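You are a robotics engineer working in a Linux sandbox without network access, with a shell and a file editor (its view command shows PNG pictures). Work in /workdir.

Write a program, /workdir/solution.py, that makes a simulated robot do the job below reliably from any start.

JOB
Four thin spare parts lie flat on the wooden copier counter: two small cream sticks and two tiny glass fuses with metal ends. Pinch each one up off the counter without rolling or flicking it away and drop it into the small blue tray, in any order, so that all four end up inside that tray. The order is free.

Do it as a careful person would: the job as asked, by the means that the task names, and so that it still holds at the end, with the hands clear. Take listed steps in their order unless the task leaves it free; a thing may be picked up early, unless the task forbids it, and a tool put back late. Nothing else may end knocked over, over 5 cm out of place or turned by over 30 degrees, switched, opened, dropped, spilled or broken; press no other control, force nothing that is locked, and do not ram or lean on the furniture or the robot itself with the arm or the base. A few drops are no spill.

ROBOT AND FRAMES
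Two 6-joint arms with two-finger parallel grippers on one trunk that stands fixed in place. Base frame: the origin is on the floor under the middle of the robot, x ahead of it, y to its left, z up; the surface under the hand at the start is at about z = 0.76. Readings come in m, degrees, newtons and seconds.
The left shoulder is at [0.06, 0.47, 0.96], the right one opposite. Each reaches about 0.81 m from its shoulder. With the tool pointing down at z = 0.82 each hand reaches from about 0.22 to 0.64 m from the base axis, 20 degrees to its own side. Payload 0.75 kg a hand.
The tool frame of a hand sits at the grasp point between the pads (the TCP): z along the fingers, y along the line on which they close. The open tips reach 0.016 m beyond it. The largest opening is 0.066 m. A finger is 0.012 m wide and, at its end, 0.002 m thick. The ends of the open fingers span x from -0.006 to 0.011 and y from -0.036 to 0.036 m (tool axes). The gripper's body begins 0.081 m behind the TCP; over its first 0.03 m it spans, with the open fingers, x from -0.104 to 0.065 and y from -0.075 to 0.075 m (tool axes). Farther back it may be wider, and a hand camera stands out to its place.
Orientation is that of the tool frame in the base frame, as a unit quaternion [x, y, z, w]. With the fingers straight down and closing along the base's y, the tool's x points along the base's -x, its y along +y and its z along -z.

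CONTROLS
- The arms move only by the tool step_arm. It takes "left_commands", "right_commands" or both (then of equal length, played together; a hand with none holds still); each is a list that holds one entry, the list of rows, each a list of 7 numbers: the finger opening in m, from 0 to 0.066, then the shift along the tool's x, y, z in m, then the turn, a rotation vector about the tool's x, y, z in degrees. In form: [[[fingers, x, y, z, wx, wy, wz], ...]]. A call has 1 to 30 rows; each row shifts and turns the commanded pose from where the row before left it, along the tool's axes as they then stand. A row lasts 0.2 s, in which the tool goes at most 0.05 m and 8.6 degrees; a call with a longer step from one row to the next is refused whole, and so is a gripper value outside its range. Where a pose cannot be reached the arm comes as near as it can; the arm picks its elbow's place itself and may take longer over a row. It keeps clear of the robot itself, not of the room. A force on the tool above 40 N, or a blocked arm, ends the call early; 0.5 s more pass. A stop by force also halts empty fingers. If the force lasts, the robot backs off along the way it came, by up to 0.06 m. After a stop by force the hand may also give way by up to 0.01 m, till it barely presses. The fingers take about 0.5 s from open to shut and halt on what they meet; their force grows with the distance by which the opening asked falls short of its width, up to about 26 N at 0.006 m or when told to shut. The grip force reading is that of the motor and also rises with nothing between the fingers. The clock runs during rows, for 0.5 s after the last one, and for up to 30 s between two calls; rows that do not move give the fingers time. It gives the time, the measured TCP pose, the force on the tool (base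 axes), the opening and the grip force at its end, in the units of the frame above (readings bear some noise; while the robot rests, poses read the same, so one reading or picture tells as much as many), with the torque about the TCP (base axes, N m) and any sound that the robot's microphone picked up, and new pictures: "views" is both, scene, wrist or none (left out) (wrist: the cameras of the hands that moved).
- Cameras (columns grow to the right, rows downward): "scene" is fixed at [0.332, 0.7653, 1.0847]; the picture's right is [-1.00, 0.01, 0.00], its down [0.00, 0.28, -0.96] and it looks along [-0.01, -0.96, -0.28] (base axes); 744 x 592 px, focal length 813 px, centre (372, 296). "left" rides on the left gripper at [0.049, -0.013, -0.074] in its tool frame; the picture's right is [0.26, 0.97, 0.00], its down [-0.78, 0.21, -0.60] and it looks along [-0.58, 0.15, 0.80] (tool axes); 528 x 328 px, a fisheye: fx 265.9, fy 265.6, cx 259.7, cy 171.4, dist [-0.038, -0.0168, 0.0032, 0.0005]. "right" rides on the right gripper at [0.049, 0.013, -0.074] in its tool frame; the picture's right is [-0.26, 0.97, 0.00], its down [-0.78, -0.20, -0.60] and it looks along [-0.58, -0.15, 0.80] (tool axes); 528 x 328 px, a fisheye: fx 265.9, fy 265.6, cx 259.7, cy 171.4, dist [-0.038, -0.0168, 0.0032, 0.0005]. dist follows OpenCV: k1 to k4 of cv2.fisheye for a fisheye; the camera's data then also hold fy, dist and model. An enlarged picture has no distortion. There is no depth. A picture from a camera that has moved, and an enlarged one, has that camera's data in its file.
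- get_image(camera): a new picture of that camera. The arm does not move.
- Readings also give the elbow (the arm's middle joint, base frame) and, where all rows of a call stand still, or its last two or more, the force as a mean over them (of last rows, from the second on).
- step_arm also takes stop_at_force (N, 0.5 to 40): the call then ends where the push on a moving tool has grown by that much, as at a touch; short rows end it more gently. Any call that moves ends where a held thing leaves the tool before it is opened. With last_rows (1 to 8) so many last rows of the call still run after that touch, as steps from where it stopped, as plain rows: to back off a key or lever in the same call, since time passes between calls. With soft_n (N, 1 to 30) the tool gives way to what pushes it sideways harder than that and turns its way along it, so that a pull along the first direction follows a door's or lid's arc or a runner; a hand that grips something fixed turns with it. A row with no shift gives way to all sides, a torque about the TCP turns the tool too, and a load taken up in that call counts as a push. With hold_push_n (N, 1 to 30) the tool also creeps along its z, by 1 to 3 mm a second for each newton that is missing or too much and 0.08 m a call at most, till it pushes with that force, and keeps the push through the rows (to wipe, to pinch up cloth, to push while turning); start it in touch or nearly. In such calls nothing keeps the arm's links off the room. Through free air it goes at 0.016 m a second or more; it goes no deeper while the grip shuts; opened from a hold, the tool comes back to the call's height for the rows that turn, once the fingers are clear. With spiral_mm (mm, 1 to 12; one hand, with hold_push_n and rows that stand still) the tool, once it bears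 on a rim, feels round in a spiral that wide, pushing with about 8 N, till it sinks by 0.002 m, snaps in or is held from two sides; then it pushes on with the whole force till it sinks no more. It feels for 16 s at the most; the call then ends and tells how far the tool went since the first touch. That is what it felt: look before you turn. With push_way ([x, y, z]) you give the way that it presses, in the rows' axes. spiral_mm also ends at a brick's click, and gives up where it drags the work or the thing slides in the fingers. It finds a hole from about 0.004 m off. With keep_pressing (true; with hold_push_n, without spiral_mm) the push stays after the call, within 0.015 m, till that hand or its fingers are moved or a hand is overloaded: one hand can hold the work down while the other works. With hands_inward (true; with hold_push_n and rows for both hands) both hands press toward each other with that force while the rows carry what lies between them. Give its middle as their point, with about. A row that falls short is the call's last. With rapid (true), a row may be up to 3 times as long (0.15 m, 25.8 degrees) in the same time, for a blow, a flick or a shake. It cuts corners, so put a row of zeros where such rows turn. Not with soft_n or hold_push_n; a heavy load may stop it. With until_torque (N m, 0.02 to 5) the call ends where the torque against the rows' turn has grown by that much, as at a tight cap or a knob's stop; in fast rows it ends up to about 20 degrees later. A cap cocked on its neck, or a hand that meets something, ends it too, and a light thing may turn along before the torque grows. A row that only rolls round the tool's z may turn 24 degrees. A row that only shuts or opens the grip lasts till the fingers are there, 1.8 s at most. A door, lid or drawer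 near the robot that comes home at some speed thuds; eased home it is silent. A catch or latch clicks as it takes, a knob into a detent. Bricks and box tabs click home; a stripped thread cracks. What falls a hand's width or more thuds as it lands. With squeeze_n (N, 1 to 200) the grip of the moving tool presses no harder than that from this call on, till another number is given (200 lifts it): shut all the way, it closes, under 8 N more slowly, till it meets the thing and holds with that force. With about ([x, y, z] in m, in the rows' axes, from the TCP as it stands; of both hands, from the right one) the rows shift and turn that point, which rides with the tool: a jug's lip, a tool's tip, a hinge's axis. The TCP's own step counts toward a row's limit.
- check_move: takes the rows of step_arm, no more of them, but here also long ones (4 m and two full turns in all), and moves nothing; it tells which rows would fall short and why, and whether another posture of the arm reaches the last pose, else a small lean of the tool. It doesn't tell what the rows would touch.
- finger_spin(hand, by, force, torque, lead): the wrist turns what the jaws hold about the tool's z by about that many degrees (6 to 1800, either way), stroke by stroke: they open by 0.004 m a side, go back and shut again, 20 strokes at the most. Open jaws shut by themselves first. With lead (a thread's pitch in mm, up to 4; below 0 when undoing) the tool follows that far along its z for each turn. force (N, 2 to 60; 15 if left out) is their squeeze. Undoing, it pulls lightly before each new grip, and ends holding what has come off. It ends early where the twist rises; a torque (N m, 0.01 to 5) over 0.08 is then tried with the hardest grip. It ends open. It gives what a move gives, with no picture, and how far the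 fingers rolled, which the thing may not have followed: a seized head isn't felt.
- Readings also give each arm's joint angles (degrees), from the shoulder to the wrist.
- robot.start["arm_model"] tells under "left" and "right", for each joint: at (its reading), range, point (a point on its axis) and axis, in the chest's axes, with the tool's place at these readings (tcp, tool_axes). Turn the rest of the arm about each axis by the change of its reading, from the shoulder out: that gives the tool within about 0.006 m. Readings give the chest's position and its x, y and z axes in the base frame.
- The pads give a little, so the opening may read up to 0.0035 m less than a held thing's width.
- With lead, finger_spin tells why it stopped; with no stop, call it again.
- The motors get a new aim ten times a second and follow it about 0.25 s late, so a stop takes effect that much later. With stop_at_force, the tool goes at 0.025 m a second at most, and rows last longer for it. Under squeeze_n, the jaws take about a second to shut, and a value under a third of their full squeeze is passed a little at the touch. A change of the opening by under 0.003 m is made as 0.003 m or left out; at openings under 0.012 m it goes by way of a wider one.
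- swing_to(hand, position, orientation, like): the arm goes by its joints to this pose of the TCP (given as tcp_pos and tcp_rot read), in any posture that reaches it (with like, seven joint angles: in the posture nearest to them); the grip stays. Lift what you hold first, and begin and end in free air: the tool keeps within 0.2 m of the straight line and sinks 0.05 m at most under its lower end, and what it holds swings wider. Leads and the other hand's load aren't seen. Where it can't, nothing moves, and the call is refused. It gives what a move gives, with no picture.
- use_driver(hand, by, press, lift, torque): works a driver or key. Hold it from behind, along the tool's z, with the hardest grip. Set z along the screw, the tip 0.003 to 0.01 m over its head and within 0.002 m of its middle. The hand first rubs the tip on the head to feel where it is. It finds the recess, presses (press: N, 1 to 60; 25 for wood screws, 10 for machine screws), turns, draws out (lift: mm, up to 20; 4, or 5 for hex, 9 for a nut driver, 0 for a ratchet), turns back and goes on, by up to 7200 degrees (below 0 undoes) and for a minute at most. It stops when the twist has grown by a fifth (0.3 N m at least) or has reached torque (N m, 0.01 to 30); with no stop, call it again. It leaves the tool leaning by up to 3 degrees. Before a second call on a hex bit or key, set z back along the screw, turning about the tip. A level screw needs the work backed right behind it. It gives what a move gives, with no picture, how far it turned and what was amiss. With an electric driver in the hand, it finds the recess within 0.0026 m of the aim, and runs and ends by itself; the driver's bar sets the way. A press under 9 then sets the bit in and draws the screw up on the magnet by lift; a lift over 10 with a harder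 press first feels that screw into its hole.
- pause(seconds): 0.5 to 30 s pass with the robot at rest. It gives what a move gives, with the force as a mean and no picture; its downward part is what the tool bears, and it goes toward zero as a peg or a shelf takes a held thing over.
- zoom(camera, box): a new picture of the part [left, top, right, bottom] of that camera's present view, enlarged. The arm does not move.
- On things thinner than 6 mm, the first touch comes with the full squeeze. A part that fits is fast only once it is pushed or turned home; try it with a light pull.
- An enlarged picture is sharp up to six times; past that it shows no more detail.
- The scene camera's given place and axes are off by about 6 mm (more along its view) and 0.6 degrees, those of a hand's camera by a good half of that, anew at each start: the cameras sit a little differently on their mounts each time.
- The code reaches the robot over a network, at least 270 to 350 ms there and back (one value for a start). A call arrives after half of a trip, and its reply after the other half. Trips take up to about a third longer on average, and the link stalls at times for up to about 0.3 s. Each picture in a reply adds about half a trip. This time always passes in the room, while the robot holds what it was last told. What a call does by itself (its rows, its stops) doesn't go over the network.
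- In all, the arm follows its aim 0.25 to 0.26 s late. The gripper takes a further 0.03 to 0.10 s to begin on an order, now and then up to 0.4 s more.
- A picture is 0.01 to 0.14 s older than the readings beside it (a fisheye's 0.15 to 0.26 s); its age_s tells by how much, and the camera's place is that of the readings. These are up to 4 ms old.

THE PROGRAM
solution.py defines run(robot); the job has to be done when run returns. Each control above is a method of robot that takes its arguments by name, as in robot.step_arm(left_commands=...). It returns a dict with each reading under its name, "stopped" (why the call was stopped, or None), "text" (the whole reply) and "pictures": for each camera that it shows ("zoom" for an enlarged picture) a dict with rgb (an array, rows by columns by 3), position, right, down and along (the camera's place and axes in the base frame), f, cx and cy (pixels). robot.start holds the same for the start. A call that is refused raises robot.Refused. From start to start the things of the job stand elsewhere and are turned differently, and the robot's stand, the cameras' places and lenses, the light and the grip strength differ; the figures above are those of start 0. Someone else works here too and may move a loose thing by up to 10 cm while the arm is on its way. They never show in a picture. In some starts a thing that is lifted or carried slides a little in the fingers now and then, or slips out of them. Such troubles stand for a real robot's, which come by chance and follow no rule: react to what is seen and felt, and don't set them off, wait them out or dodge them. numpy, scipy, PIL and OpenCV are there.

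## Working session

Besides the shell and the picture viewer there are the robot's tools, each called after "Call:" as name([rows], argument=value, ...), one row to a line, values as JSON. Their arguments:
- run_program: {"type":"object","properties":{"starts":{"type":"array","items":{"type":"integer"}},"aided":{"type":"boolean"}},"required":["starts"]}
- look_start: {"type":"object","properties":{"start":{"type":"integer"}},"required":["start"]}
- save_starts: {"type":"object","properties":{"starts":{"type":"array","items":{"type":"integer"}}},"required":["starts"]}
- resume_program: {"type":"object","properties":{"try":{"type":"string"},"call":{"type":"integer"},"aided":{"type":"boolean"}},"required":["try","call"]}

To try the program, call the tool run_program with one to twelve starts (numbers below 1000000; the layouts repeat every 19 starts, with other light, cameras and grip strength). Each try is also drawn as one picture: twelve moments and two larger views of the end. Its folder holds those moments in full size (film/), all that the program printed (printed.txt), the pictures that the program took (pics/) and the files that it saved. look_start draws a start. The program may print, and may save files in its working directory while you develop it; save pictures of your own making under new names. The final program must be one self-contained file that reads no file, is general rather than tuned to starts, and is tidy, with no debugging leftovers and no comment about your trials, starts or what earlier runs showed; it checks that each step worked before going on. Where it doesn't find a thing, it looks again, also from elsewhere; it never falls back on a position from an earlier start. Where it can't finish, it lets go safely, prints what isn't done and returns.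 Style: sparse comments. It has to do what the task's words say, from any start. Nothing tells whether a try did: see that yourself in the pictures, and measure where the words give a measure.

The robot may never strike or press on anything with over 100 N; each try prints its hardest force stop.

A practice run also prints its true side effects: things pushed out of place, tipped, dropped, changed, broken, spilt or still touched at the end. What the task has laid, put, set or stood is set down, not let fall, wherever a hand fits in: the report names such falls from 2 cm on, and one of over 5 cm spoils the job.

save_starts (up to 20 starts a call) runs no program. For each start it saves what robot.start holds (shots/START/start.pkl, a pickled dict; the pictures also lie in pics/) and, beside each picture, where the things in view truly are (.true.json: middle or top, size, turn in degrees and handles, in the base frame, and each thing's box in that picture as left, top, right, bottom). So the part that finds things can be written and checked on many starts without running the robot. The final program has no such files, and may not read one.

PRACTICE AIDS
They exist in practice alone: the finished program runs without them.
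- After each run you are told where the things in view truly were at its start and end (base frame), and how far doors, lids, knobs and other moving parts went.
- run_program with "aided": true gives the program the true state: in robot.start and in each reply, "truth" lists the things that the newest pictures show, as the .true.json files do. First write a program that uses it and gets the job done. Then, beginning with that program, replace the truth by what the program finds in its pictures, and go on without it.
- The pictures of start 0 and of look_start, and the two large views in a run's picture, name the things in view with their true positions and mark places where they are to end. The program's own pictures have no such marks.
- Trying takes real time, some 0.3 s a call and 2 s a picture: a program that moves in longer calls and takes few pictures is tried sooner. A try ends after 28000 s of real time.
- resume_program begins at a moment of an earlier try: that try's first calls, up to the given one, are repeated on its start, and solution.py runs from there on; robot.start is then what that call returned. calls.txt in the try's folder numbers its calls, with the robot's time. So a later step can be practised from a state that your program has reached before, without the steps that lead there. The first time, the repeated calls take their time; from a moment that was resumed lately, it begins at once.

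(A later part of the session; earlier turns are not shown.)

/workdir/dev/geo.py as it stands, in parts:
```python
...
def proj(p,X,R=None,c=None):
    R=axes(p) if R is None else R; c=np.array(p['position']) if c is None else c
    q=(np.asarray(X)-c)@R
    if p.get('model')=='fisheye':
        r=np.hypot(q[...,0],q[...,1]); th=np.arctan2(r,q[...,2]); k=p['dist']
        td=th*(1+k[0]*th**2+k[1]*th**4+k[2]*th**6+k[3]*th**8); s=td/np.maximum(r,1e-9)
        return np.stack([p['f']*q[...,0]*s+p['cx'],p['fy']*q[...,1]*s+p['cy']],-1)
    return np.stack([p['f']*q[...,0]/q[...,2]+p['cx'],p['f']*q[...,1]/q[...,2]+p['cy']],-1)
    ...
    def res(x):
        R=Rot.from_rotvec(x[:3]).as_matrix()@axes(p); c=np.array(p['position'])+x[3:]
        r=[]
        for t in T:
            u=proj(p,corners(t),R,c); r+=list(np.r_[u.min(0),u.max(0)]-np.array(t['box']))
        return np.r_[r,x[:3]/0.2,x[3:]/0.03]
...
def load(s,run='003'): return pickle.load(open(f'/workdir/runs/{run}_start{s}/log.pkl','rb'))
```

View /workdir/pics/b.png

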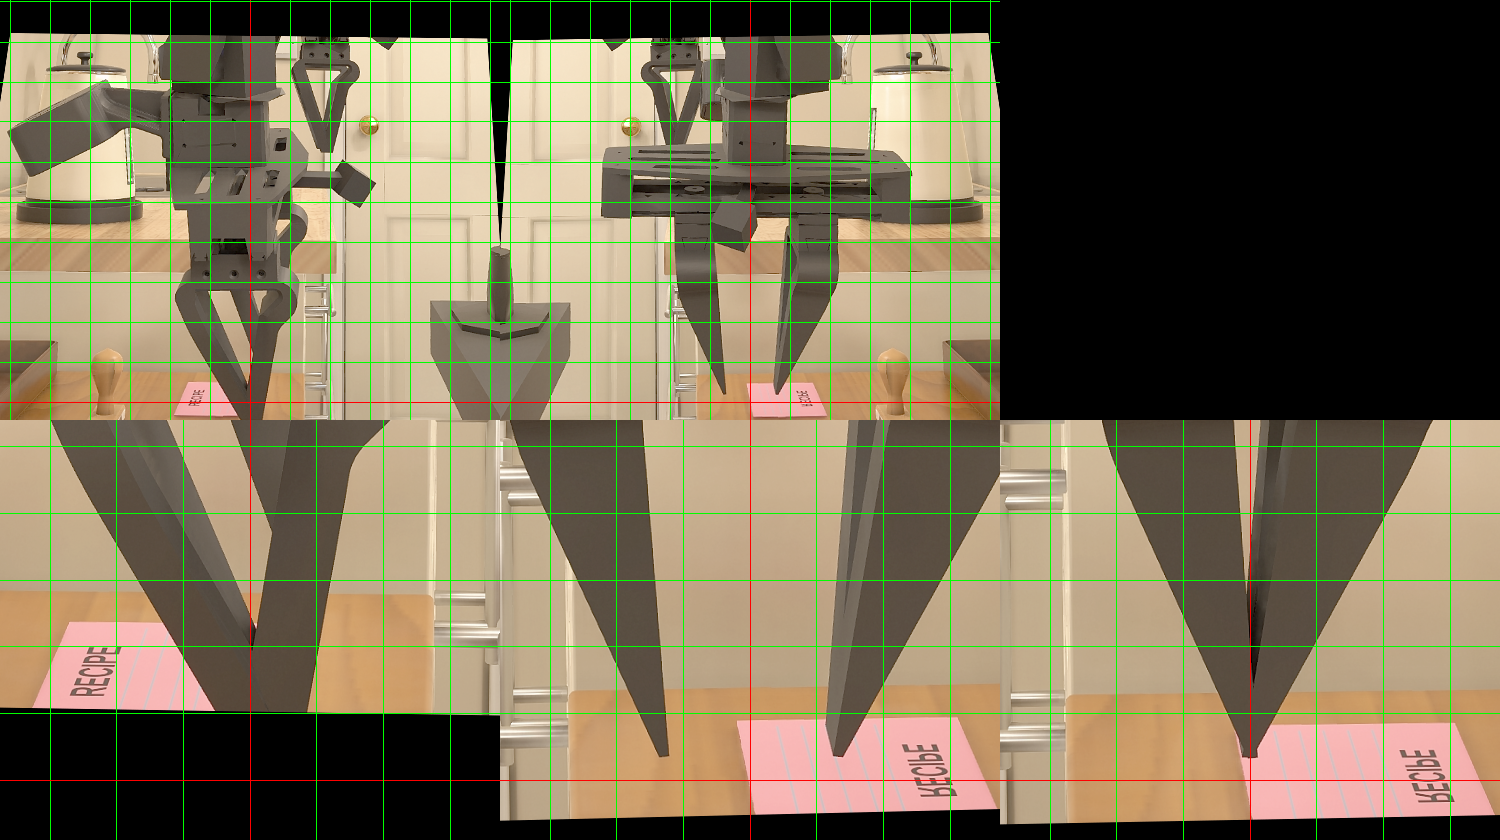

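```bash
mkdir -p /workdir/src; cd /workdir/src; cat > a_head.py <<'EOF'
"""Pinch two sticks and two fuses off the counter and drop them into the blue tray.

The tray is the gauge for each hand's camera, the fingertips are measured in the
same camera, and every pinch is lined up by sight and finished by touch.
"""
from dataclasses import dataclass
from itertools import product

import cv2
import numpy as np
from scipy.optimize import least_squares
from scipy.spatial.transform import Rotation as Rot

COUNTER = 0.76
PARTS = 4
SIZES = {"stick": (0.040, 0.008, 0.004), "fuse": (0.032, 0.0065, 0.0065)}
TRAY_HALF = np.array([0.065, 0.050])
TRAY_CORNER, TRAY_WALL, TRAY_FLOOR, TRAY_RIM = 0.008, 0.005, 0.004, 0.020
AREA = np.array([[0.22, -0.50], [0.72, 0.46]])

OPEN = 0.066
PINCH_POINT = np.array([0.005, 0.0, 0.016])
UPPER_ARM, FOREARM, HAND = 0.3059, 0.2999, 0.1997
UP = np.array([0.0, 0.0, 1.0])
DOWN = Rot.from_quat([0, 1, 0, 0])


def unit(angle):
    return np.array([np.cos(angle), np.sin(angle)])


def turn2(angle):
    return np.array([unit(angle), unit(angle + np.pi / 2)]).T


def wrap(angle, period=2 * np.pi):
    return (angle + period / 2) % period - period / 2


def above(xy, height=0.0):
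    xy = np.asarray(xy, float)
    return np.concatenate([xy, np.full(xy.shape[:-1] + (1,), COUNTER + height)], -1)


def box_distance(xy, centre, yaw, half, corner=0.0):
    """Signed distance from points to a rounded rectangle."""
    d = np.abs((xy - centre) @ turn2(yaw)) - half + corner
    return np.linalg.norm(np.maximum(d, 0), axis=-1) + np.minimum(d.max(-1), 0) - corner


def finger_corners(opening, side, heights):
    """Corners of one finger's cross-sections, in the hand frame (origin between the tips)."""
    return np.array([[x, side * (opening / 2 + y), -h] for h in heights
                     for x in (0.005 + 0.17 * h, -0.005 - min(0.5 * h, 0.035))
                     for y in (0.1 * h, 0.0015 + min(0.5 * h, 0.028))])


@dataclass(eq=False)
class Part:
    xy: np.ndarray
    yaw: float
    kind: str
    score: float
    misfit: float = 0.0
    tries: int = 0

    def distance(self, xy):
        return box_distance(xy, self.xy, self.yaw, np.array(SIZES[self.kind][:2]) / 2)


@dataclass(eq=False)
class Tray:
    xy: np.ndarray
    yaw: float

    def distance(self, xy):
        return box_distance(xy, self.xy, self.yaw, TRAY_HALF, TRAY_CORNER)

    def hull(self):
        points = []
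        for z, inset in ((0, 0.0026), (0.0008, 0.0008), (0.0026, 0), (0.0174, 0), (0.0192, 0.0008), (0.02, 0.0026)):
            for k, signs in enumerate(((1, 1), (-1, 1), (-1, -1), (1, -1))):
                arc = unit(np.pi / 2 * (k + np.linspace(0, 1, 5))).T * (TRAY_CORNER - inset)
                points.append(above(self.xy + (signs * (TRAY_HALF - TRAY_CORNER) + arc) @ turn2(self.yaw).T, z))
        return np.vstack(points)


EOF
cat > b_vision.py <<'EOF'
class View:
    """A picture with its camera's pose; 'fingers' are point sets that hide the room."""

    def __init__(self, picture, position=None, axes=None, fingers=()):
        self.picture, self.rgb, self.fingers = picture, picture["rgb"], fingers
        self.position = np.array(picture["position"]) if position is None else position
        self.axes = np.array([picture[k] for k in ("right", "down", "along")]).T if axes is None else axes

    def project(self, points):
        p, q = self.picture, (points - self.position) @ self.axes
        r = np.maximum(np.hypot(q[..., 0], q[..., 1]), 1e-9)
        if p.get("model") == "fisheye":
            angle = np.minimum(np.arctan2(r, q[..., 2]), 1.4)
            scale = angle * (1 + sum(k * angle ** (2 * i + 2) for i, k in enumerate(p["dist"]))) / r
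        else:
            scale = 1 / np.maximum(q[..., 2], 1e-3)
        return q[..., :2] * scale[..., None] * [p["f"], p.get("fy", p["f"])] + [p["cx"], p["cy"]]

    def sample(self, points):
        """Colours at a grid of points, and which of them the camera really sees."""
        uv = self.project(points)
        rgb = pixels(self.rgb, uv)
        seen = ((uv > 1) & (uv < np.array(self.rgb.shape[1::-1]) - 1)).all(-1)
        q = (points - self.position) @ self.axes
        seen &= q[..., 2] > 0.55 * np.linalg.norm(q, axis=-1)
        rays = q[..., :2] / np.maximum(q[..., 2:], 1e-3)
        for finger in self.fingers:
            f = (finger - self.position) @ self.axes
            seen &= hull_distance(f[:, :2] / f[:, 2:], rays) > 0.008
        return rgb, seen


def pixels(image, uv):
    uv = (uv - 0.5).astype(np.float32)
    return cv2.remap(image.astype(np.float32), uv[..., 0], uv[..., 1], cv2.INTER_LINEAR,
                     borderMode=cv2.BORDER_REPLICATE)


def grid(centre, half, step, yaw=0.0):
    u, v = (np.arange(-round(h / step), round(h / step) + 1) * step for h in half)
    return centre + np.dstack(np.meshgrid(u, v, indexing="ij")) @ turn2(yaw).T


def hull_distance(corners, points):
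    """Signed distance from points to the convex hull of the corners."""
    a = corners[cv2.convexHull(corners.astype(np.float32), returnPoints=False)[:, 0]]
    edge = np.roll(a, -1, 0) - a
    length = np.linalg.norm(edge, axis=1)
    keep = length > 1e-6 * length.max()
    normal = edge[keep, ::-1] * [1, -1] / length[keep, None]
    return (points @ normal.T - (a[keep] * normal).sum(1)).max(-1)


def colours(rgb):
    """Brightness (played down, as shadows change it), blue over red and green over red."""
    r, g, b = np.moveaxis(np.log(rgb + 10), -1, 0)
    return np.stack([0.15 * (r + g + b), b - r, g - r], -1)


def is_blue(rgb):
    return (rgb[..., 2] > 1.35 * rgb[..., 0] + 6) & (rgb[..., 2] > 1.2 * rgb[..., 1])


def is_wood(rgb):
    r, g, b = np.moveaxis(rgb, -1, 0)
    return (b < 0.55 * r) & (g < 0.8 * r) & (g > b) & (r > 45)


def bar_response(view, centre, half, step=0.001):
    """How much a short pale bar at each spot differs from what lies on its four sides."""
    xy = grid(centre, half, step)
    rgb, seen = view.sample(above(xy, 0.003))
    image, size = colours(rgb), seen.shape[::-1]
    side = int(np.hypot(*size)) + 1
    best, best_yaw = np.zeros(seen.shape, np.float32), np.zeros(seen.shape, np.float32)
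    for yaw in np.arange(0, 180, 10):
        warp = cv2.getRotationMatrix2D(((size[0] - 1) / 2, (size[1] - 1) / 2), -float(yaw), 1)
        warp[:, 2] += (side - np.array(size)) / 2
        turned = cv2.warpAffine(image, warp, (side, side), borderMode=cv2.BORDER_REPLICATE)
        core, flank, end = (cv2.blur(turned, k) for k in ((5, 19), (2, 19), (5, 3)))
        flanks = [np.linalg.norm(core - np.roll(flank, k, 1), axis=-1) for k in (-7, 6)]
        ends = [np.linalg.norm(core - np.roll(end, k, 0), axis=-1) for k in (-23, 23)]
        score = np.minimum(np.minimum(*flanks), 0.7 * np.minimum(*ends) + 0.3 * np.maximum(*ends))
        score *= (core[..., 1] > -0.8) & (core[..., 1] < 0.35)
        score = cv2.warpAffine(score, warp, size, flags=cv2.INTER_LINEAR | cv2.WARP_INVERSE_MAP)
        best_yaw[score > best] = np.radians(yaw)
        best = np.maximum(best, score)
    return xy, best * seen, best_yaw


def edge_pair(profile, step, least, most, slack):
    """Middle, spacing and strength of the two edges that enclose the profile's centre."""
    smooth = cv2.GaussianBlur(profile, (1, 0), 0, sigmaY=0.0004 / step)
    strength = np.linalg.norm(np.gradient(smooth, axis=0), axis=-1)
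    at = (np.arange(len(profile)) - (len(profile) - 1) / 2) * step
    spacing, middle = at[None] - at[:, None], (at[None] + at[:, None]) / 2
    score = np.outer(strength, strength) * ((spacing >= least) & (spacing <= most) & (np.abs(middle) <= slack))
    i = np.unravel_index(score.argmax(), score.shape)
    return middle[i], spacing[i]


def measure_part(view, xy, yaw, score, step=0.00025):
    """Exact pose and kind of a bar, and how far it is from the size of that kind."""
    def patch():
        rgb, seen = view.sample(above(grid(xy, (0.03, 0.012), step, yaw), 0.003))
        return colours(rgb), seen

    def span(middle, low, high):
        return slice(middle + round(low / step), middle + round(high / step) + 1)

    m, n, arm = round(0.03 / step), round(0.012 / step), 0.005
    for _ in range(4):
        image, seen = patch()
        (a, wa), (b, wb) = (edge_pair(image[span(m, s - arm, s + arm)].mean(0), step, 0.0045, 0.012, 0.003)
                            for s in (-arm, arm))
        xy, yaw, width = xy + unit(yaw + np.pi / 2) * (a + b) / 2, yaw + (b - a) / (2 * arm) * 0.8, (wa + wb) / 2
        image, seen = patch()
        along = image[:, span(n, -0.0015, 0.0015)].mean(1)
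        flanks = [image[:, span(n, s - 0.0005, s + 0.0005)].mean(1) for s in (-width / 2 - 0.002, width / 2 + 0.002)]
        body = np.median(along[span(m, -0.006, 0.006)], 0)
        ground = np.median(np.vstack(flanks), 0)
        contrast = np.minimum(*(np.linalg.norm(along - f, axis=1) for f in flanks))
        full = np.median(contrast[span(m, -0.006, 0.006)])
        inside = np.minimum(contrast / max(full, 0.05), 1) - 0.45
        low, high = m - np.cumsum(inside[m::-1]).argmax(), m + np.cumsum(inside[m:]).argmax()
        xy, length = xy + unit(yaw) * ((low + high) / 2 - m) * step, (high - low) * step
        arm = float(np.clip(length / 4 - 0.001, 0.004, 0.008))
    red = (body[0] - ground[0]) / 0.45 - (body[1:] - ground[1:]).sum() / 3
    kind = "stick" if length > 0.0355 or (length > 0.03 and red > 0.2 and ground[1] < 0) else "fuse"
    true_length, true_width, height = SIZES[kind]
    ray = above(xy) - view.position
    slant = abs(ray[:2] @ unit(yaw + np.pi / 2) / ray[2])
    true_width = true_width + height * slant if kind == "stick" else 0.006 * np.hypot(1, slant)
    short = 1.0 if kind == "stick" else 0.3
    misfit = max((length - true_length) / 0.005, (true_length - length) * short / 0.005,
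                 abs(width - true_width) / 0.002, 0.3 / max(full, 0.01) - 0.5,
                 10 * (1 - seen[span(m, -0.012, 0.012), n].mean()))
    part = Part(xy, wrap(yaw, np.pi), kind, score, misfit)
    part.dbg = (length * 1000, width * 1000, full, red, body[1], ground[1])
    return part


def find_parts(view, centre, half, least=0.22, most_misfit=1.5):
    xy, response, yaws = bar_response(view, centre, half)
    parts = []
    for _ in range(25):
        i = np.unravel_index(response.argmax(), response.shape)
        if response[i] < least:
            break
        part = measure_part(view, xy[i], float(yaws[i]), float(response[i]))
        response[box_distance(xy, xy[i], yaws[i], np.array([0.016, 0.004])) < 0] = 0
        if part.misfit < most_misfit and all(p.distance(part.xy) > 0.001 for p in parts):
            parts.append(part)
            response[part.distance(xy) < 0.001] = 0
    return parts


def match_tray(view, guess=None, step=0.002):
    """Rough pose of the tray from its colour; what the camera can't see is left to the guess."""
    xy = grid(AREA.mean(0), np.ptp(AREA, axis=0) / 2, step)
    rgb, seen = view.sample(above(xy, TRAY_RIM / 2))
    blue = is_blue(rgb) & seen
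    evidence = blue.astype(np.float32) - (is_wood(rgb) & seen)
    if blue.sum() * step ** 2 < 0.002:
        return None
    local, best = grid(np.zeros(2), (0.082, 0.082), step), (0, None)
    for yaw in np.radians(np.arange(0, 180, 4)) + (guess.yaw if guess else 0):
        shape = (Tray(np.zeros(2), yaw).distance(local) < 0).astype(np.float32)
        score = cv2.filter2D(evidence, -1, shape / shape.sum(), borderType=cv2.BORDER_CONSTANT)
        if guess:
            score -= 0.5 * np.minimum(np.linalg.norm(xy - guess.xy, axis=-1), 0.1)
            score -= 0.02 * abs(wrap(yaw - guess.yaw, np.pi))
        i = np.unravel_index(score.argmax(), score.shape)
        if score[i] > best[0]:
            best = score[i], Tray(xy[i], yaw)
    return best[1] if best[0] > 0.15 else None


def tray_outline(view, tray):
    """Pixels where the tray's blue meets the counter."""
    blue = cv2.morphologyEx(is_blue(view.rgb.astype(np.float32)).astype(np.uint8), cv2.MORPH_OPEN, np.ones((3, 3)))
    corners = view.project(tray.hull())
    contours = [c[:, 0] + 0.5 for c in cv2.findContours(blue, cv2.RETR_EXTERNAL, cv2.CHAIN_APPROX_NONE)[0]
                if len(c) > 40 and hull_distance(corners, c[:, 0].mean(0)) < 0]
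    if not contours:
        return np.zeros((0, 2))
    points = np.vstack(contours)
    tangent = np.vstack([np.roll(c, -4, 0) - np.roll(c, 4, 0) for c in contours])
    normal = tangent[:, ::-1] * [-1, 1] / np.maximum(np.linalg.norm(tangent, axis=1), 1)[:, None]
    points, normal = points[::3], normal[::3]
    across = pixels(view.rgb, points[:, None] + np.linspace(-4, 4, 33)[:, None] * normal[:, None])
    blueness = across[..., 2] - across[..., 0]
    inner, outer = blueness[:, :3].mean(1), blueness[:, -3:].mean(1)
    share = np.clip((blueness - outer[:, None]) / np.maximum(inner - outer, 1)[:, None], 0, 1)
    points = points + normal * (0.25 * (share.sum(1) - 0.5) - 4)[:, None]
    framed = ((points > 5) & (points < np.array(blue.shape[::-1]) - 5)).all(1)
    return points[framed & (inner > 10) & (outer < -30)]


def robust_fit(residuals, count):
    x = np.zeros(count)
    for loss, scale in (("soft_l1", 2.0), ("cauchy", 0.4)):
        x = least_squares(residuals, x, loss=loss, f_scale=scale, x_scale=0.01, max_nfev=60).x
    return x


def find_tray(view, guess=None):
    tray = match_tray(view, guess)
    outline = tray_outline(view, tray) if tray else ()
    if len(outline) < 20:
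        return None

    def moved(x):
        return Tray(tray.xy + x[:2], tray.yaw + 10 * x[2])

    return moved(robust_fit(lambda x: np.r_[hull_distance(view.project(moved(x).hull()), outline), 100 * x], 3))


def camera_from_tray(view, tray):
    """Turn and place of the camera that make the tray's outline fit, or None if it doesn't."""
    rough = match_tray(view, tray)
    outline = tray_outline(view, rough) if rough else ()
    if len(outline) < 100:
        return None
    hull, pivot = tray.hull(), above(tray.xy)
    spin = Rot.from_rotvec(UP * wrap(tray.yaw - rough.yaw, np.pi))

    def camera(x):
        turn = Rot.from_rotvec(5 * x[:3]) * spin
        return turn, pivot + x[3:] + turn.apply(view.position - above(rough.xy))

    def residuals(x):
        turn, position = camera(x)
        return hull_distance(View(view.picture, position, turn.as_matrix() @ view.axes).project(hull), outline)

    x = robust_fit(residuals, 6)
    turn, position = camera(x)
    fitted = outline[np.abs(residuals(x)) < 0.8]
    if len(fitted) < 0.7 * len(outline):
        return None
    sides = above(tray.xy + np.array([[1, 0], [0, 1], [-1, 0], [0, -1]]) * TRAY_HALF @ turn2(tray.yaw).T, TRAY_RIM)
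    sides = View(view.picture, position, turn.as_matrix() @ view.axes).project(sides)
    if np.linalg.norm(sides[:, None] - fitted, axis=-1).min(1).max() > 0.6 * np.linalg.norm(sides[1] - sides[3]) / 2:
        return None
    return turn, position


def camera_from_fingertips(view, opening, step=0.0001):
    """The camera's place in the hand frame, from a view posed in that frame; None if unclear."""
    corners = []
    for side in (-1, 1):
        corner = np.array([0.005, side * opening / 2])
        plane = grid(corner, (0.018, 0.018), step)
        rgb, seen = view.sample(np.dstack([plane, np.zeros(plane.shape[:2])]))
        light = np.log(rgb.max(-1) + 10)
        wedge = finger_corners(opening, side, (0, 0.03)) - view.position
        wedge = view.position[:2] - wedge[:, :2] * view.position[2] / wedge[:, 2:]
        local = grid(corner, (0.007, 0.007), step)
        distance = hull_distance(wedge, local)
        band = (np.abs(distance) < 0.0008) & (np.linalg.norm(local - corner, axis=-1) < 0.007)
        outside, inside = band & (distance > 0), band & (distance <= 0)
        shape = (outside / outside.sum() - inside / inside.sum()).astype(np.float32)
        score = cv2.matchTemplate(light, shape, cv2.TM_CCORR)
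        i = np.unravel_index(score.argmax(), score.shape)
        centre = tuple(k + len(shape) // 2 for k in i)
        if score[i] < 0.4 or not seen[centre]:
            return None
        corners.append(plane[centre])
    scale = opening / (corners[1][1] - corners[0][1])
    position = np.r_[0.005, 0, 0] - (np.r_[np.mean(corners, 0), 0] - view.position) * scale
    if abs(corners[1][0] - corners[0][0]) > 0.0005 + 0.02 * opening or np.linalg.norm(position - view.position) > 0.014:
        return None
    return position


EOF
cat > ../dev/t1.py <<'EOF'
import sys,time
exec(open('/workdir/src/a_head.py').read()+open('/workdir/src/b_vision.py').read())
from geo import load,pickle,json
np.set_printoptions(precision=2,suppress=True,linewidth=200)
def mount(sg):
    r=np.array([0.256*sg,0.9667,0]); a=np.array([-0.577,0.153*sg,0.802]); a/=np.linalg.norm(a); r-=a*(a@r); r/=np.linalg.norm(r)
    return np.array([r,np.cross(a,r),a]).T, np.array([0.049,-0.013*sg,-0.0735])-PINCH_POINT
if __name__=='__main__':
  for s in range(19):
    d=pickle.load(open(f'../shots/{s}/start.pkl','rb')); T=[t for t in json.load(open(f'../shots/{s}/pics/000_scene.true.json'))['things'] if t['name']=='label dish' and 'centre' in t][0]
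    t0=time.time(); t=find_tray(View(d['pictures']['scene']))
    print(s,((t.xy-T['centre'][:2])*1000).round(0),np.degrees(wrap(t.yaw-np.radians(T['yaw']),np.pi)).round(1),end='; ')
  print(time.time()-t0)
  for s in (0,10,13,16,8,17):
    L=load(s)
    for sd,sg in(('left',1),('right',-1)):
        A,c=mount(sg); res={}; n=0
        for i,l in enumerate(L):
            if l['tag'] in('lowzoom','trayzoom','hoverzoom') and l['side']==sd:
                w=L[i-1]['o'][sd+'_grip_width']; P=camera_from_fingertips(View(l['o']['pictures']['zoom'],c,A),w); n+=1
                if P is not None: res.setdefault(round(w,2),[]).append((P-c)*1000)
        print(s,sd[0],n,*[f'{len(v)} {np.median(v,0).round(1)} ptp{np.ptp(v,0).round(1)}' for k,v in res.items()])
EOF
cd ../dev; time python3 t1.py
```

```text
0 [  5. -27.] -89.6; 1 [ 3. 14.] 0.6; 2 [-2. -2.] -1.6; 3 [ 3. -7.] 0.1; 4 [4. 7.] -0.6; 5 [-6.  2.] 1.2; 6 [-0.  1.] 0.5; 7 [-7. 12.] 0.4; 8 [ 3. -6.] 0.3; 9 [-7. -0.] -0.2; 10 [-1. -3.] 0.1; 11 [15. 16.] 0.1; 12 [ -0. -23.] -0.1; 13 [-5.  2.] 1.4; 14 [ 6. -1.] -1.2; 15 [-10. -16.] -1.0; 16 [  3. -11.] -0.3; 17 [-2. 19.] 0.4; 18 [11. 14.] -0.7; 0.26222801208496094
0 l 8 4 [-4.7  1.6  0.3] ptp[0.1 0.1 0.1] 2 [-4.7  1.6  0. ] ptp[0. 0. 0.]
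0 r 8 6 [-2.6  0.4 -0.4] ptp[0.1 0.1 0.3] 2 [-2.6  0.4 -0.8] ptp[0.4 0.  0.8]
10 l 8 6 [-1.6 -0.3 -1.8] ptp[0.1 0.1 0.4] 2 [-1.6 -0.3 -2.1] ptp[0.2 0.  0.4]
10 r 8 5 [-0.7 -5.4 -0.4] ptp[0.1 0.1 0.1] 1 [-0.6 -5.4 -0.7] ptp[0. 0. 0.]
13 l 8 6 [-0.9 -4.3  1.2] ptp[0.2 0.  0.1] 2 [-0.5 -4.4  0.4] ptp[0.3 0.1 0.7]
13 r 8 5 [ 3.9 -2.5  2.4] ptp[0.1 0.1 0.1] 2 [ 4.1 -2.4  2. ] ptp[0.2 0.1 0.4]
16 l 8 4 [ 2.2 -1.5 -2. ] ptp[0.1 0.1 0.1] 2 [ 2.3 -1.6 -2.5] ptp[0.1 0.  0.4]
16 r 8 6 [ 2.5  0.3 -2.4] ptp[0.1 0.  0.2] 2 [ 2.7  0.3 -3.1] ptp[0.  0.  0.1]
8 l 8 6 [-0.1 -1.2  0.3] ptp[0.1 0.  0.4] 2 [ 0.3 -1.2 -0.7] ptp[0. 0. 0.]
8 r 8 5 [3.2 0.5 4.6] ptp[0.  0.1 0.2] 1 [3.3 0.5 4.3] ptp[0. 0. 0.]
17 l 8 6 [-0.7  3.2  0.1] ptp[0.1 0.1 0.3]
17 r 8 5 [ 0.   3.4 -2.9] ptp[0.2 0.  0.4] 1 [ 0.   3.4 -3.2] ptp[0. 0. 0.]
real	0m9.398s
user	0m9.018s
sys	0m0.572s
```

```bash
cd /workdir; ls -la . src dev runs; cat src/a_head.py
```

```text
.:
total 36
drwxr-xr-x  8 agent agent 4096 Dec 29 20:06 .
drwxr-xr-x 22 root  root  4096 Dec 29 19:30 ..
drwxr-xr-x  2 agent agent 4096 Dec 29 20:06 dev
drwxr-xr-x  2 agent agent 4096 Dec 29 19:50 pics
drwxr-xr-x 10 agent agent 4096 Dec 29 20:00 runs
drwxr-xr-x 21 agent agent 4096 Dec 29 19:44 shots
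-rw-r--r--  1 agent agent 3321 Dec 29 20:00 solution.py
drwxr-xr-x  2 agent agent 4096 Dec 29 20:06 src
drwxr-xr-x  3 agent agent 4096 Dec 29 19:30 start0

dev:
total 88
drwxr-xr-x 2 agent agent  4096 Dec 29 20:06 .
drwxr-xr-x 8 agent agent  4096 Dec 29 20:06 ..
-rw-r--r-- 1 agent agent  4967 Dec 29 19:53 collect1.py
-rw-r--r-- 1 agent agent   772 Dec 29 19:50 e1.py
-rw-r--r-- 1 agent agent  1526 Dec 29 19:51 e2.py
-rw-r--r-- 1 agent agent  1076 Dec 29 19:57 e3.py
-rw-r--r-- 1 agent agent   523 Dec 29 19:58 e4.py
-rw-r--r-- 1 agent agent   971 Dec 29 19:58 e5.py
-rw-r--r-- 1 agent agent  1495 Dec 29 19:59 e6.py
-rw-r--r-- 1 agent agent  2470 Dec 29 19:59 e7.py
-rw-r--r-- 1 agent agent  2258 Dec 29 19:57 geo.py
-rw-r--r-- 1 agent agent 29833 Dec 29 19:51 layouts.pkl
-rw-r--r-- 1 agent agent  1425 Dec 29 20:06 t1.py
-rw-r--r-- 1 agent agent  2912 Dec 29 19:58 tray.py

runs:
total 40
drwxr-xr-x 10 agent agent 4096 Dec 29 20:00 .
drwxr-xr-x  8 agent agent 4096 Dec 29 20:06 ..
drwxr-xr-x  4 agent agent 4096 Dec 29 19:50 002_start0
drwxr-xr-x  4 agent agent 4096 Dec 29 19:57 003_start0
drwxr-xr-x  4 agent agent 4096 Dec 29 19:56 003_start10
drwxr-xr-x  4 agent agent 4096 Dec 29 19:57 003_start13
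drwxr-xr-x  4 agent agent 4096 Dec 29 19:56 003_start16
drwxr-xr-x  4 agent agent 4096 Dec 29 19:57 003_start17
drwxr-xr-x  4 agent agent 4096 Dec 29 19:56 003_start8
drwxr-xr-x  4 agent agent 4096 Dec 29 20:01 004_start0

src:
total 28
drwxr-xr-x 2 agent agent  4096 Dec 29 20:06 .
drwxr-xr-x 8 agent agent  4096 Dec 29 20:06 ..
-rw-r--r-- 1 agent agent  2789 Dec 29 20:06 a_head.py
-rw-r--r-- 1 agent agent 13561 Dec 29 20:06 b_vision.py
"""Pinch two sticks and two fuses off the counter and drop them into the blue tray.

The tray is the gauge for each hand's camera, the fingertips are measured in the
same camera, and every pinch is lined up by sight and finished by touch.
"""
from dataclasses import dataclass
from itertools import product

import cv2
import numpy as np
from scipy.optimize import least_squares
from scipy.spatial.transform import Rotation as Rot

COUNTER = 0.76
PARTS = 4
SIZES = {"stick": (0.040, 0.008, 0.004), "fuse": (0.032, 0.0065, 0.0065)}
TRAY_HALF = np.array([0.065, 0.050])
TRAY_CORNER, TRAY_WALL, TRAY_FLOOR, TRAY_RIM = 0.008, 0.005, 0.004, 0.020
AREA = np.array([[0.22, -0.50], [0.72, 0.46]])

OPEN = 0.066
PINCH_POINT = np.array([0.005, 0.0, 0.016])
UPPER_ARM, FOREARM, HAND = 0.3059, 0.2999, 0.1997
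UP = np.array([0.0, 0.0, 1.0])
DOWN = Rot.from_quat([0, 1, 0, 0])


def unit(angle):
    return np.array([np.cos(angle), np.sin(angle)])


def turn2(angle):
    return np.array([unit(angle), unit(angle + np.pi / 2)]).T


def wrap(angle, period=2 * np.pi):
    return (angle + period / 2) % period - period / 2


def above(xy, height=0.0):
    xy = np.asarray(xy, float)
    return np.concatenate([xy, np.full(xy.shape[:-1] + (1,), COUNTER + height)], -1)


def box_distance(xy, centre, yaw, half, corner=0.0):
    """Signed distance from points to a rounded rectangle."""
    d = np.abs((xy - centre) @ turn2(yaw)) - half + corner
    return np.linalg.norm(np.maximum(d, 0), axis=-1) + np.minimum(d.max(-1), 0) - corner


def finger_corners(opening, side, heights):
    """Corners of one finger's cross-sections, in the hand frame (origin between the tips)."""
    return np.array([[x, side * (opening / 2 + y), -h] for h in heights
                     for x in (0.005 + 0.17 * h, -0.005 - min(0.5 * h, 0.035))
                     for y in (0.1 * h, 0.0015 + min(0.5 * h, 0.028))])


@dataclass(eq=False)
class Part:
    xy: np.ndarray
    yaw: float
    kind: str
    score: float
    misfit: float = 0.0
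    tries: int = 0

    def distance(self, xy):
        return box_distance(xy, self.xy, self.yaw, np.array(SIZES[self.kind][:2]) / 2)


@dataclass(eq=False)
class Tray:
    xy: np.ndarray
    yaw: float

    def distance(self, xy):
        return box_distance(xy, self.xy, self.yaw, TRAY_HALF, TRAY_CORNER)

    def hull(self):
        points = []
        for z, inset in ((0, 0.0026), (0.0008, 0.0008), (0.0026, 0), (0.0174, 0), (0.0192, 0.0008), (0.02, 0.0026)):
            for k, signs in enumerate(((1, 1), (-1, 1), (-1, -1), (1, -1))):
                arc = unit(np.pi / 2 * (k + np.linspace(0, 1, 5))).T * (TRAY_CORNER - inset)
                points.append(above(self.xy + (signs * (TRAY_HALF - TRAY_CORNER) + arc) @ turn2(self.yaw).T, z))
        return np.vstack(points)
```

```bash
cd /workdir; cat src/b_vision.py
```

```text
class View:
    """A picture with its camera's pose; 'fingers' are point sets that hide the room."""

    def __init__(self, picture, position=None, axes=None, fingers=()):
        self.picture, self.rgb, self.fingers = picture, picture["rgb"], fingers
        self.position = np.array(picture["position"]) if position is None else position
        self.axes = np.array([picture[k] for k in ("right", "down", "along")]).T if axes is None else axes

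    def project(self, points):
        p, q = self.picture, (points - self.position) @ self.axes
        r = np.maximum(np.hypot(q[..., 0], q[..., 1]), 1e-9)
        if p.get("model") == "fisheye":
            angle = np.minimum(np.arctan2(r, q[..., 2]), 1.4)
            scale = angle * (1 + sum(k * angle ** (2 * i + 2) for i, k in enumerate(p["dist"]))) / r
        else:
            scale = 1 / np.maximum(q[..., 2], 1e-3)
        return q[..., :2] * scale[..., None] * [p["f"], p.get("fy", p["f"])] + [p["cx"], p["cy"]]

    def sample(self, points):
        """Colours at a grid of points, and which of them the camera really sees."""
        uv = self.project(points)
        rgb = pixels(self.rgb, uv)
        seen = ((uv > 1) & (uv < np.array(self.rgb.shape[1::-1]) - 1)).all(-1)
        q = (points - self.position) @ self.axes
        seen &= q[..., 2] > 0.55 * np.linalg.norm(q, axis=-1)
        rays = q[..., :2] / np.maximum(q[..., 2:], 1e-3)
        for finger in self.fingers:
            f = (finger - self.position) @ self.axes
            seen &= hull_distance(f[:, :2] / f[:, 2:], rays) > 0.008
        return rgb, seen


def pixels(image, uv):
    uv = (uv - 0.5).astype(np.float32)
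    return cv2.remap(image.astype(np.float32), uv[..., 0], uv[..., 1], cv2.INTER_LINEAR,
                     borderMode=cv2.BORDER_REPLICATE)


def grid(centre, half, step, yaw=0.0):
    u, v = (np.arange(-round(h / step), round(h / step) + 1) * step for h in half)
    return centre + np.dstack(np.meshgrid(u, v, indexing="ij")) @ turn2(yaw).T


def hull_distance(corners, points):
    """Signed distance from points to the convex hull of the corners."""
    a = corners[cv2.convexHull(corners.astype(np.float32), returnPoints=False)[:, 0]]
    edge = np.roll(a, -1, 0) - a
    length = np.linalg.norm(edge, axis=1)
    keep = length > 1e-6 * length.max()
    normal = edge[keep, ::-1] * [1, -1] / length[keep, None]
    return (points @ normal.T - (a[keep] * normal).sum(1)).max(-1)


def colours(rgb):
    """Brightness (played down, as shadows change it), blue over red and green over red."""
    r, g, b = np.moveaxis(np.log(rgb + 10), -1, 0)
    return np.stack([0.15 * (r + g + b), b - r, g - r], -1)


def is_blue(rgb):
    return (rgb[..., 2] > 1.35 * rgb[..., 0] + 6) & (rgb[..., 2] > 1.2 * rgb[..., 1])


def is_wood(rgb):
    r, g, b = np.moveaxis(rgb, -1, 0)
    return (b < 0.55 * r) & (g < 0.8 * r) & (g > b) & (r > 45)


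def bar_response(view, centre, half, step=0.001):
    """How much a short pale bar at each spot differs from what lies on its four sides."""
    xy = grid(centre, half, step)
    rgb, seen = view.sample(above(xy, 0.003))
    image, size = colours(rgb), seen.shape[::-1]
    side = int(np.hypot(*size)) + 1
    best, best_yaw = np.zeros(seen.shape, np.float32), np.zeros(seen.shape, np.float32)
    for yaw in np.arange(0, 180, 10):
        warp = cv2.getRotationMatrix2D(((size[0] - 1) / 2, (size[1] - 1) / 2), -float(yaw), 1)
        warp[:, 2] += (side - np.array(size)) / 2
        turned = cv2.warpAffine(image, warp, (side, side), borderMode=cv2.BORDER_REPLICATE)
        core, flank, end = (cv2.blur(turned, k) for k in ((5, 19), (2, 19), (5, 3)))
        flanks = [np.linalg.norm(core - np.roll(flank, k, 1), axis=-1) for k in (-7, 6)]
        ends = [np.linalg.norm(core - np.roll(end, k, 0), axis=-1) for k in (-23, 23)]
        score = np.minimum(np.minimum(*flanks), 0.7 * np.minimum(*ends) + 0.3 * np.maximum(*ends))
        score *= (core[..., 1] > -0.8) & (core[..., 1] < 0.35)
        score = cv2.warpAffine(score, warp, size, flags=cv2.INTER_LINEAR | cv2.WARP_INVERSE_MAP)
        best_yaw[score > best] = np.radians(yaw)
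        best = np.maximum(best, score)
    return xy, best * seen, best_yaw


def edge_pair(profile, step, least, most, slack):
    """Middle, spacing and strength of the two edges that enclose the profile's centre."""
    smooth = cv2.GaussianBlur(profile, (1, 0), 0, sigmaY=0.0004 / step)
    strength = np.linalg.norm(np.gradient(smooth, axis=0), axis=-1)
    at = (np.arange(len(profile)) - (len(profile) - 1) / 2) * step
    spacing, middle = at[None] - at[:, None], (at[None] + at[:, None]) / 2
    score = np.outer(strength, strength) * ((spacing >= least) & (spacing <= most) & (np.abs(middle) <= slack))
    i = np.unravel_index(score.argmax(), score.shape)
    return middle[i], spacing[i]


def measure_part(view, xy, yaw, score, step=0.00025):
    """Exact pose and kind of a bar, and how far it is from the size of that kind."""
    def patch():
        rgb, seen = view.sample(above(grid(xy, (0.03, 0.012), step, yaw), 0.003))
        return colours(rgb), seen

    def span(middle, low, high):
        return slice(middle + round(low / step), middle + round(high / step) + 1)

    m, n, arm = round(0.03 / step), round(0.012 / step), 0.005
    for _ in range(4):
        image, seen = patch()
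        (a, wa), (b, wb) = (edge_pair(image[span(m, s - arm, s + arm)].mean(0), step, 0.0045, 0.012, 0.003)
                            for s in (-arm, arm))
        xy, yaw, width = xy + unit(yaw + np.pi / 2) * (a + b) / 2, yaw + (b - a) / (2 * arm) * 0.8, (wa + wb) / 2
        image, seen = patch()
        along = image[:, span(n, -0.0015, 0.0015)].mean(1)
        flanks = [image[:, span(n, s - 0.0005, s + 0.0005)].mean(1) for s in (-width / 2 - 0.002, width / 2 + 0.002)]
        body = np.median(along[span(m, -0.006, 0.006)], 0)
        ground = np.median(np.vstack(flanks), 0)
        contrast = np.minimum(*(np.linalg.norm(along - f, axis=1) for f in flanks))
        full = np.median(contrast[span(m, -0.006, 0.006)])
        inside = np.minimum(contrast / max(full, 0.05), 1) - 0.45
        low, high = m - np.cumsum(inside[m::-1]).argmax(), m + np.cumsum(inside[m:]).argmax()
        xy, length = xy + unit(yaw) * ((low + high) / 2 - m) * step, (high - low) * step
        arm = float(np.clip(length / 4 - 0.001, 0.004, 0.008))
    red = (body[0] - ground[0]) / 0.45 - (body[1:] - ground[1:]).sum() / 3
    kind = "stick" if length > 0.0355 or (length > 0.03 and red > 0.2 and ground[1] < 0) else "fuse"
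    true_length, true_width, height = SIZES[kind]
    ray = above(xy) - view.position
    slant = abs(ray[:2] @ unit(yaw + np.pi / 2) / ray[2])
    true_width = true_width + height * slant if kind == "stick" else 0.006 * np.hypot(1, slant)
    short = 1.0 if kind == "stick" else 0.3
    misfit = max((length - true_length) / 0.005, (true_length - length) * short / 0.005,
                 abs(width - true_width) / 0.002, 0.3 / max(full, 0.01) - 0.5,
                 10 * (1 - seen[span(m, -0.012, 0.012), n].mean()))
    part = Part(xy, wrap(yaw, np.pi), kind, score, misfit)
    part.dbg = (length * 1000, width * 1000, full, red, body[1], ground[1])
    return part


def find_parts(view, centre, half, least=0.22, most_misfit=1.5):
    xy, response, yaws = bar_response(view, centre, half)
    parts = []
    for _ in range(25):
        i = np.unravel_index(response.argmax(), response.shape)
        if response[i] < least:
            break
        part = measure_part(view, xy[i], float(yaws[i]), float(response[i]))
        response[box_distance(xy, xy[i], yaws[i], np.array([0.016, 0.004])) < 0] = 0
        if part.misfit < most_misfit and all(p.distance(part.xy) > 0.001 for p in parts):
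            parts.append(part)
            response[part.distance(xy) < 0.001] = 0
    return parts


def match_tray(view, guess=None, step=0.002):
    """Rough pose of the tray from its colour; what the camera can't see is left to the guess."""
    xy = grid(AREA.mean(0), np.ptp(AREA, axis=0) / 2, step)
    rgb, seen = view.sample(above(xy, TRAY_RIM / 2))
    blue = is_blue(rgb) & seen
    evidence = blue.astype(np.float32) - (is_wood(rgb) & seen)
    if blue.sum() * step ** 2 < 0.002:
        return None
    local, best = grid(np.zeros(2), (0.082, 0.082), step), (0, None)
    for yaw in np.radians(np.arange(0, 180, 4)) + (guess.yaw if guess else 0):
        shape = (Tray(np.zeros(2), yaw).distance(local) < 0).astype(np.float32)
        score = cv2.filter2D(evidence, -1, shape / shape.sum(), borderType=cv2.BORDER_CONSTANT)
        if guess:
            score -= 0.5 * np.minimum(np.linalg.norm(xy - guess.xy, axis=-1), 0.1)
            score -= 0.02 * abs(wrap(yaw - guess.yaw, np.pi))
        i = np.unravel_index(score.argmax(), score.shape)
        if score[i] > best[0]:
            best = score[i], Tray(xy[i], yaw)
    return best[1] if best[0] > 0.15 else None


def tray_outline(view, tray):
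    """Pixels where the tray's blue meets the counter."""
    blue = cv2.morphologyEx(is_blue(view.rgb.astype(np.float32)).astype(np.uint8), cv2.MORPH_OPEN, np.ones((3, 3)))
    corners = view.project(tray.hull())
    contours = [c[:, 0] + 0.5 for c in cv2.findContours(blue, cv2.RETR_EXTERNAL, cv2.CHAIN_APPROX_NONE)[0]
                if len(c) > 40 and hull_distance(corners, c[:, 0].mean(0)) < 0]
    if not contours:
        return np.zeros((0, 2))
    points = np.vstack(contours)
    tangent = np.vstack([np.roll(c, -4, 0) - np.roll(c, 4, 0) for c in contours])
    normal = tangent[:, ::-1] * [-1, 1] / np.maximum(np.linalg.norm(tangent, axis=1), 1)[:, None]
    points, normal = points[::3], normal[::3]
    across = pixels(view.rgb, points[:, None] + np.linspace(-4, 4, 33)[:, None] * normal[:, None])
    blueness = across[..., 2] - across[..., 0]
    inner, outer = blueness[:, :3].mean(1), blueness[:, -3:].mean(1)
    share = np.clip((blueness - outer[:, None]) / np.maximum(inner - outer, 1)[:, None], 0, 1)
    points = points + normal * (0.25 * (share.sum(1) - 0.5) - 4)[:, None]
    framed = ((points > 5) & (points < np.array(blue.shape[::-1]) - 5)).all(1)
    return points[framed & (inner > 10) & (outer < -30)]


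def robust_fit(residuals, count):
    x = np.zeros(count)
    for loss, scale in (("soft_l1", 2.0), ("cauchy", 0.4)):
        x = least_squares(residuals, x, loss=loss, f_scale=scale, x_scale=0.01, max_nfev=60).x
    return x


def find_tray(view, guess=None):
    tray = match_tray(view, guess)
    outline = tray_outline(view, tray) if tray else ()
    if len(outline) < 20:
        return None

    def moved(x):
        return Tray(tray.xy + x[:2], tray.yaw + 10 * x[2])

    return moved(robust_fit(lambda x: np.r_[hull_distance(view.project(moved(x).hull()), outline), 100 * x], 3))


def camera_from_tray(view, tray):
    """Turn and place of the camera that make the tray's outline fit, or None if it doesn't."""
    rough = match_tray(view, tray)
    outline = tray_outline(view, rough) if rough else ()
    if len(outline) < 100:
        return None
    hull, pivot = tray.hull(), above(tray.xy)
    spin = Rot.from_rotvec(UP * wrap(tray.yaw - rough.yaw, np.pi))

    def camera(x):
        turn = Rot.from_rotvec(5 * x[:3]) * spin
        return turn, pivot + x[3:] + turn.apply(view.position - above(rough.xy))

    def residuals(x):
        turn, position = camera(x)
        return hull_distance(View(view.picture, position, turn.as_matrix() @ view.axes).project(hull), outline)

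    x = robust_fit(residuals, 6)
    turn, position = camera(x)
    fitted = outline[np.abs(residuals(x)) < 0.8]
    if len(fitted) < 0.7 * len(outline):
        return None
    sides = above(tray.xy + np.array([[1, 0], [0, 1], [-1, 0], [0, -1]]) * TRAY_HALF @ turn2(tray.yaw).T, TRAY_RIM)
    sides = View(view.picture, position, turn.as_matrix() @ view.axes).project(sides)
    if np.linalg.norm(sides[:, None] - fitted, axis=-1).min(1).max() > 0.6 * np.linalg.norm(sides[1] - sides[3]) / 2:
        return None
    return turn, position


def camera_from_fingertips(view, opening, step=0.0001):
    """The camera's place in the hand frame, from a view posed in that frame; None if unclear."""
    corners = []
    for side in (-1, 1):
        corner = np.array([0.005, side * opening / 2])
        plane = grid(corner, (0.018, 0.018), step)
        rgb, seen = view.sample(np.dstack([plane, np.zeros(plane.shape[:2])]))
        light = np.log(rgb.max(-1) + 10)
        wedge = finger_corners(opening, side, (0, 0.03)) - view.position
        wedge = view.position[:2] - wedge[:, :2] * view.position[2] / wedge[:, 2:]
        local = grid(corner, (0.007, 0.007), step)
        distance = hull_distance(wedge, local)
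        band = (np.abs(distance) < 0.0008) & (np.linalg.norm(local - corner, axis=-1) < 0.007)
        outside, inside = band & (distance > 0), band & (distance <= 0)
        shape = (outside / outside.sum() - inside / inside.sum()).astype(np.float32)
        score = cv2.matchTemplate(light, shape, cv2.TM_CCORR)
        i = np.unravel_index(score.argmax(), score.shape)
        centre = tuple(k + len(shape) // 2 for k in i)
        if score[i] < 0.4 or not seen[centre]:
            return None
        corners.append(plane[centre])
    scale = opening / (corners[1][1] - corners[0][1])
    position = np.r_[0.005, 0, 0] - (np.r_[np.mean(corners, 0), 0] - view.position) * scale
    if abs(corners[1][0] - corners[0][0]) > 0.0005 + 0.02 * opening or np.linalg.norm(position - view.position) > 0.014:
        return None
    return position
```

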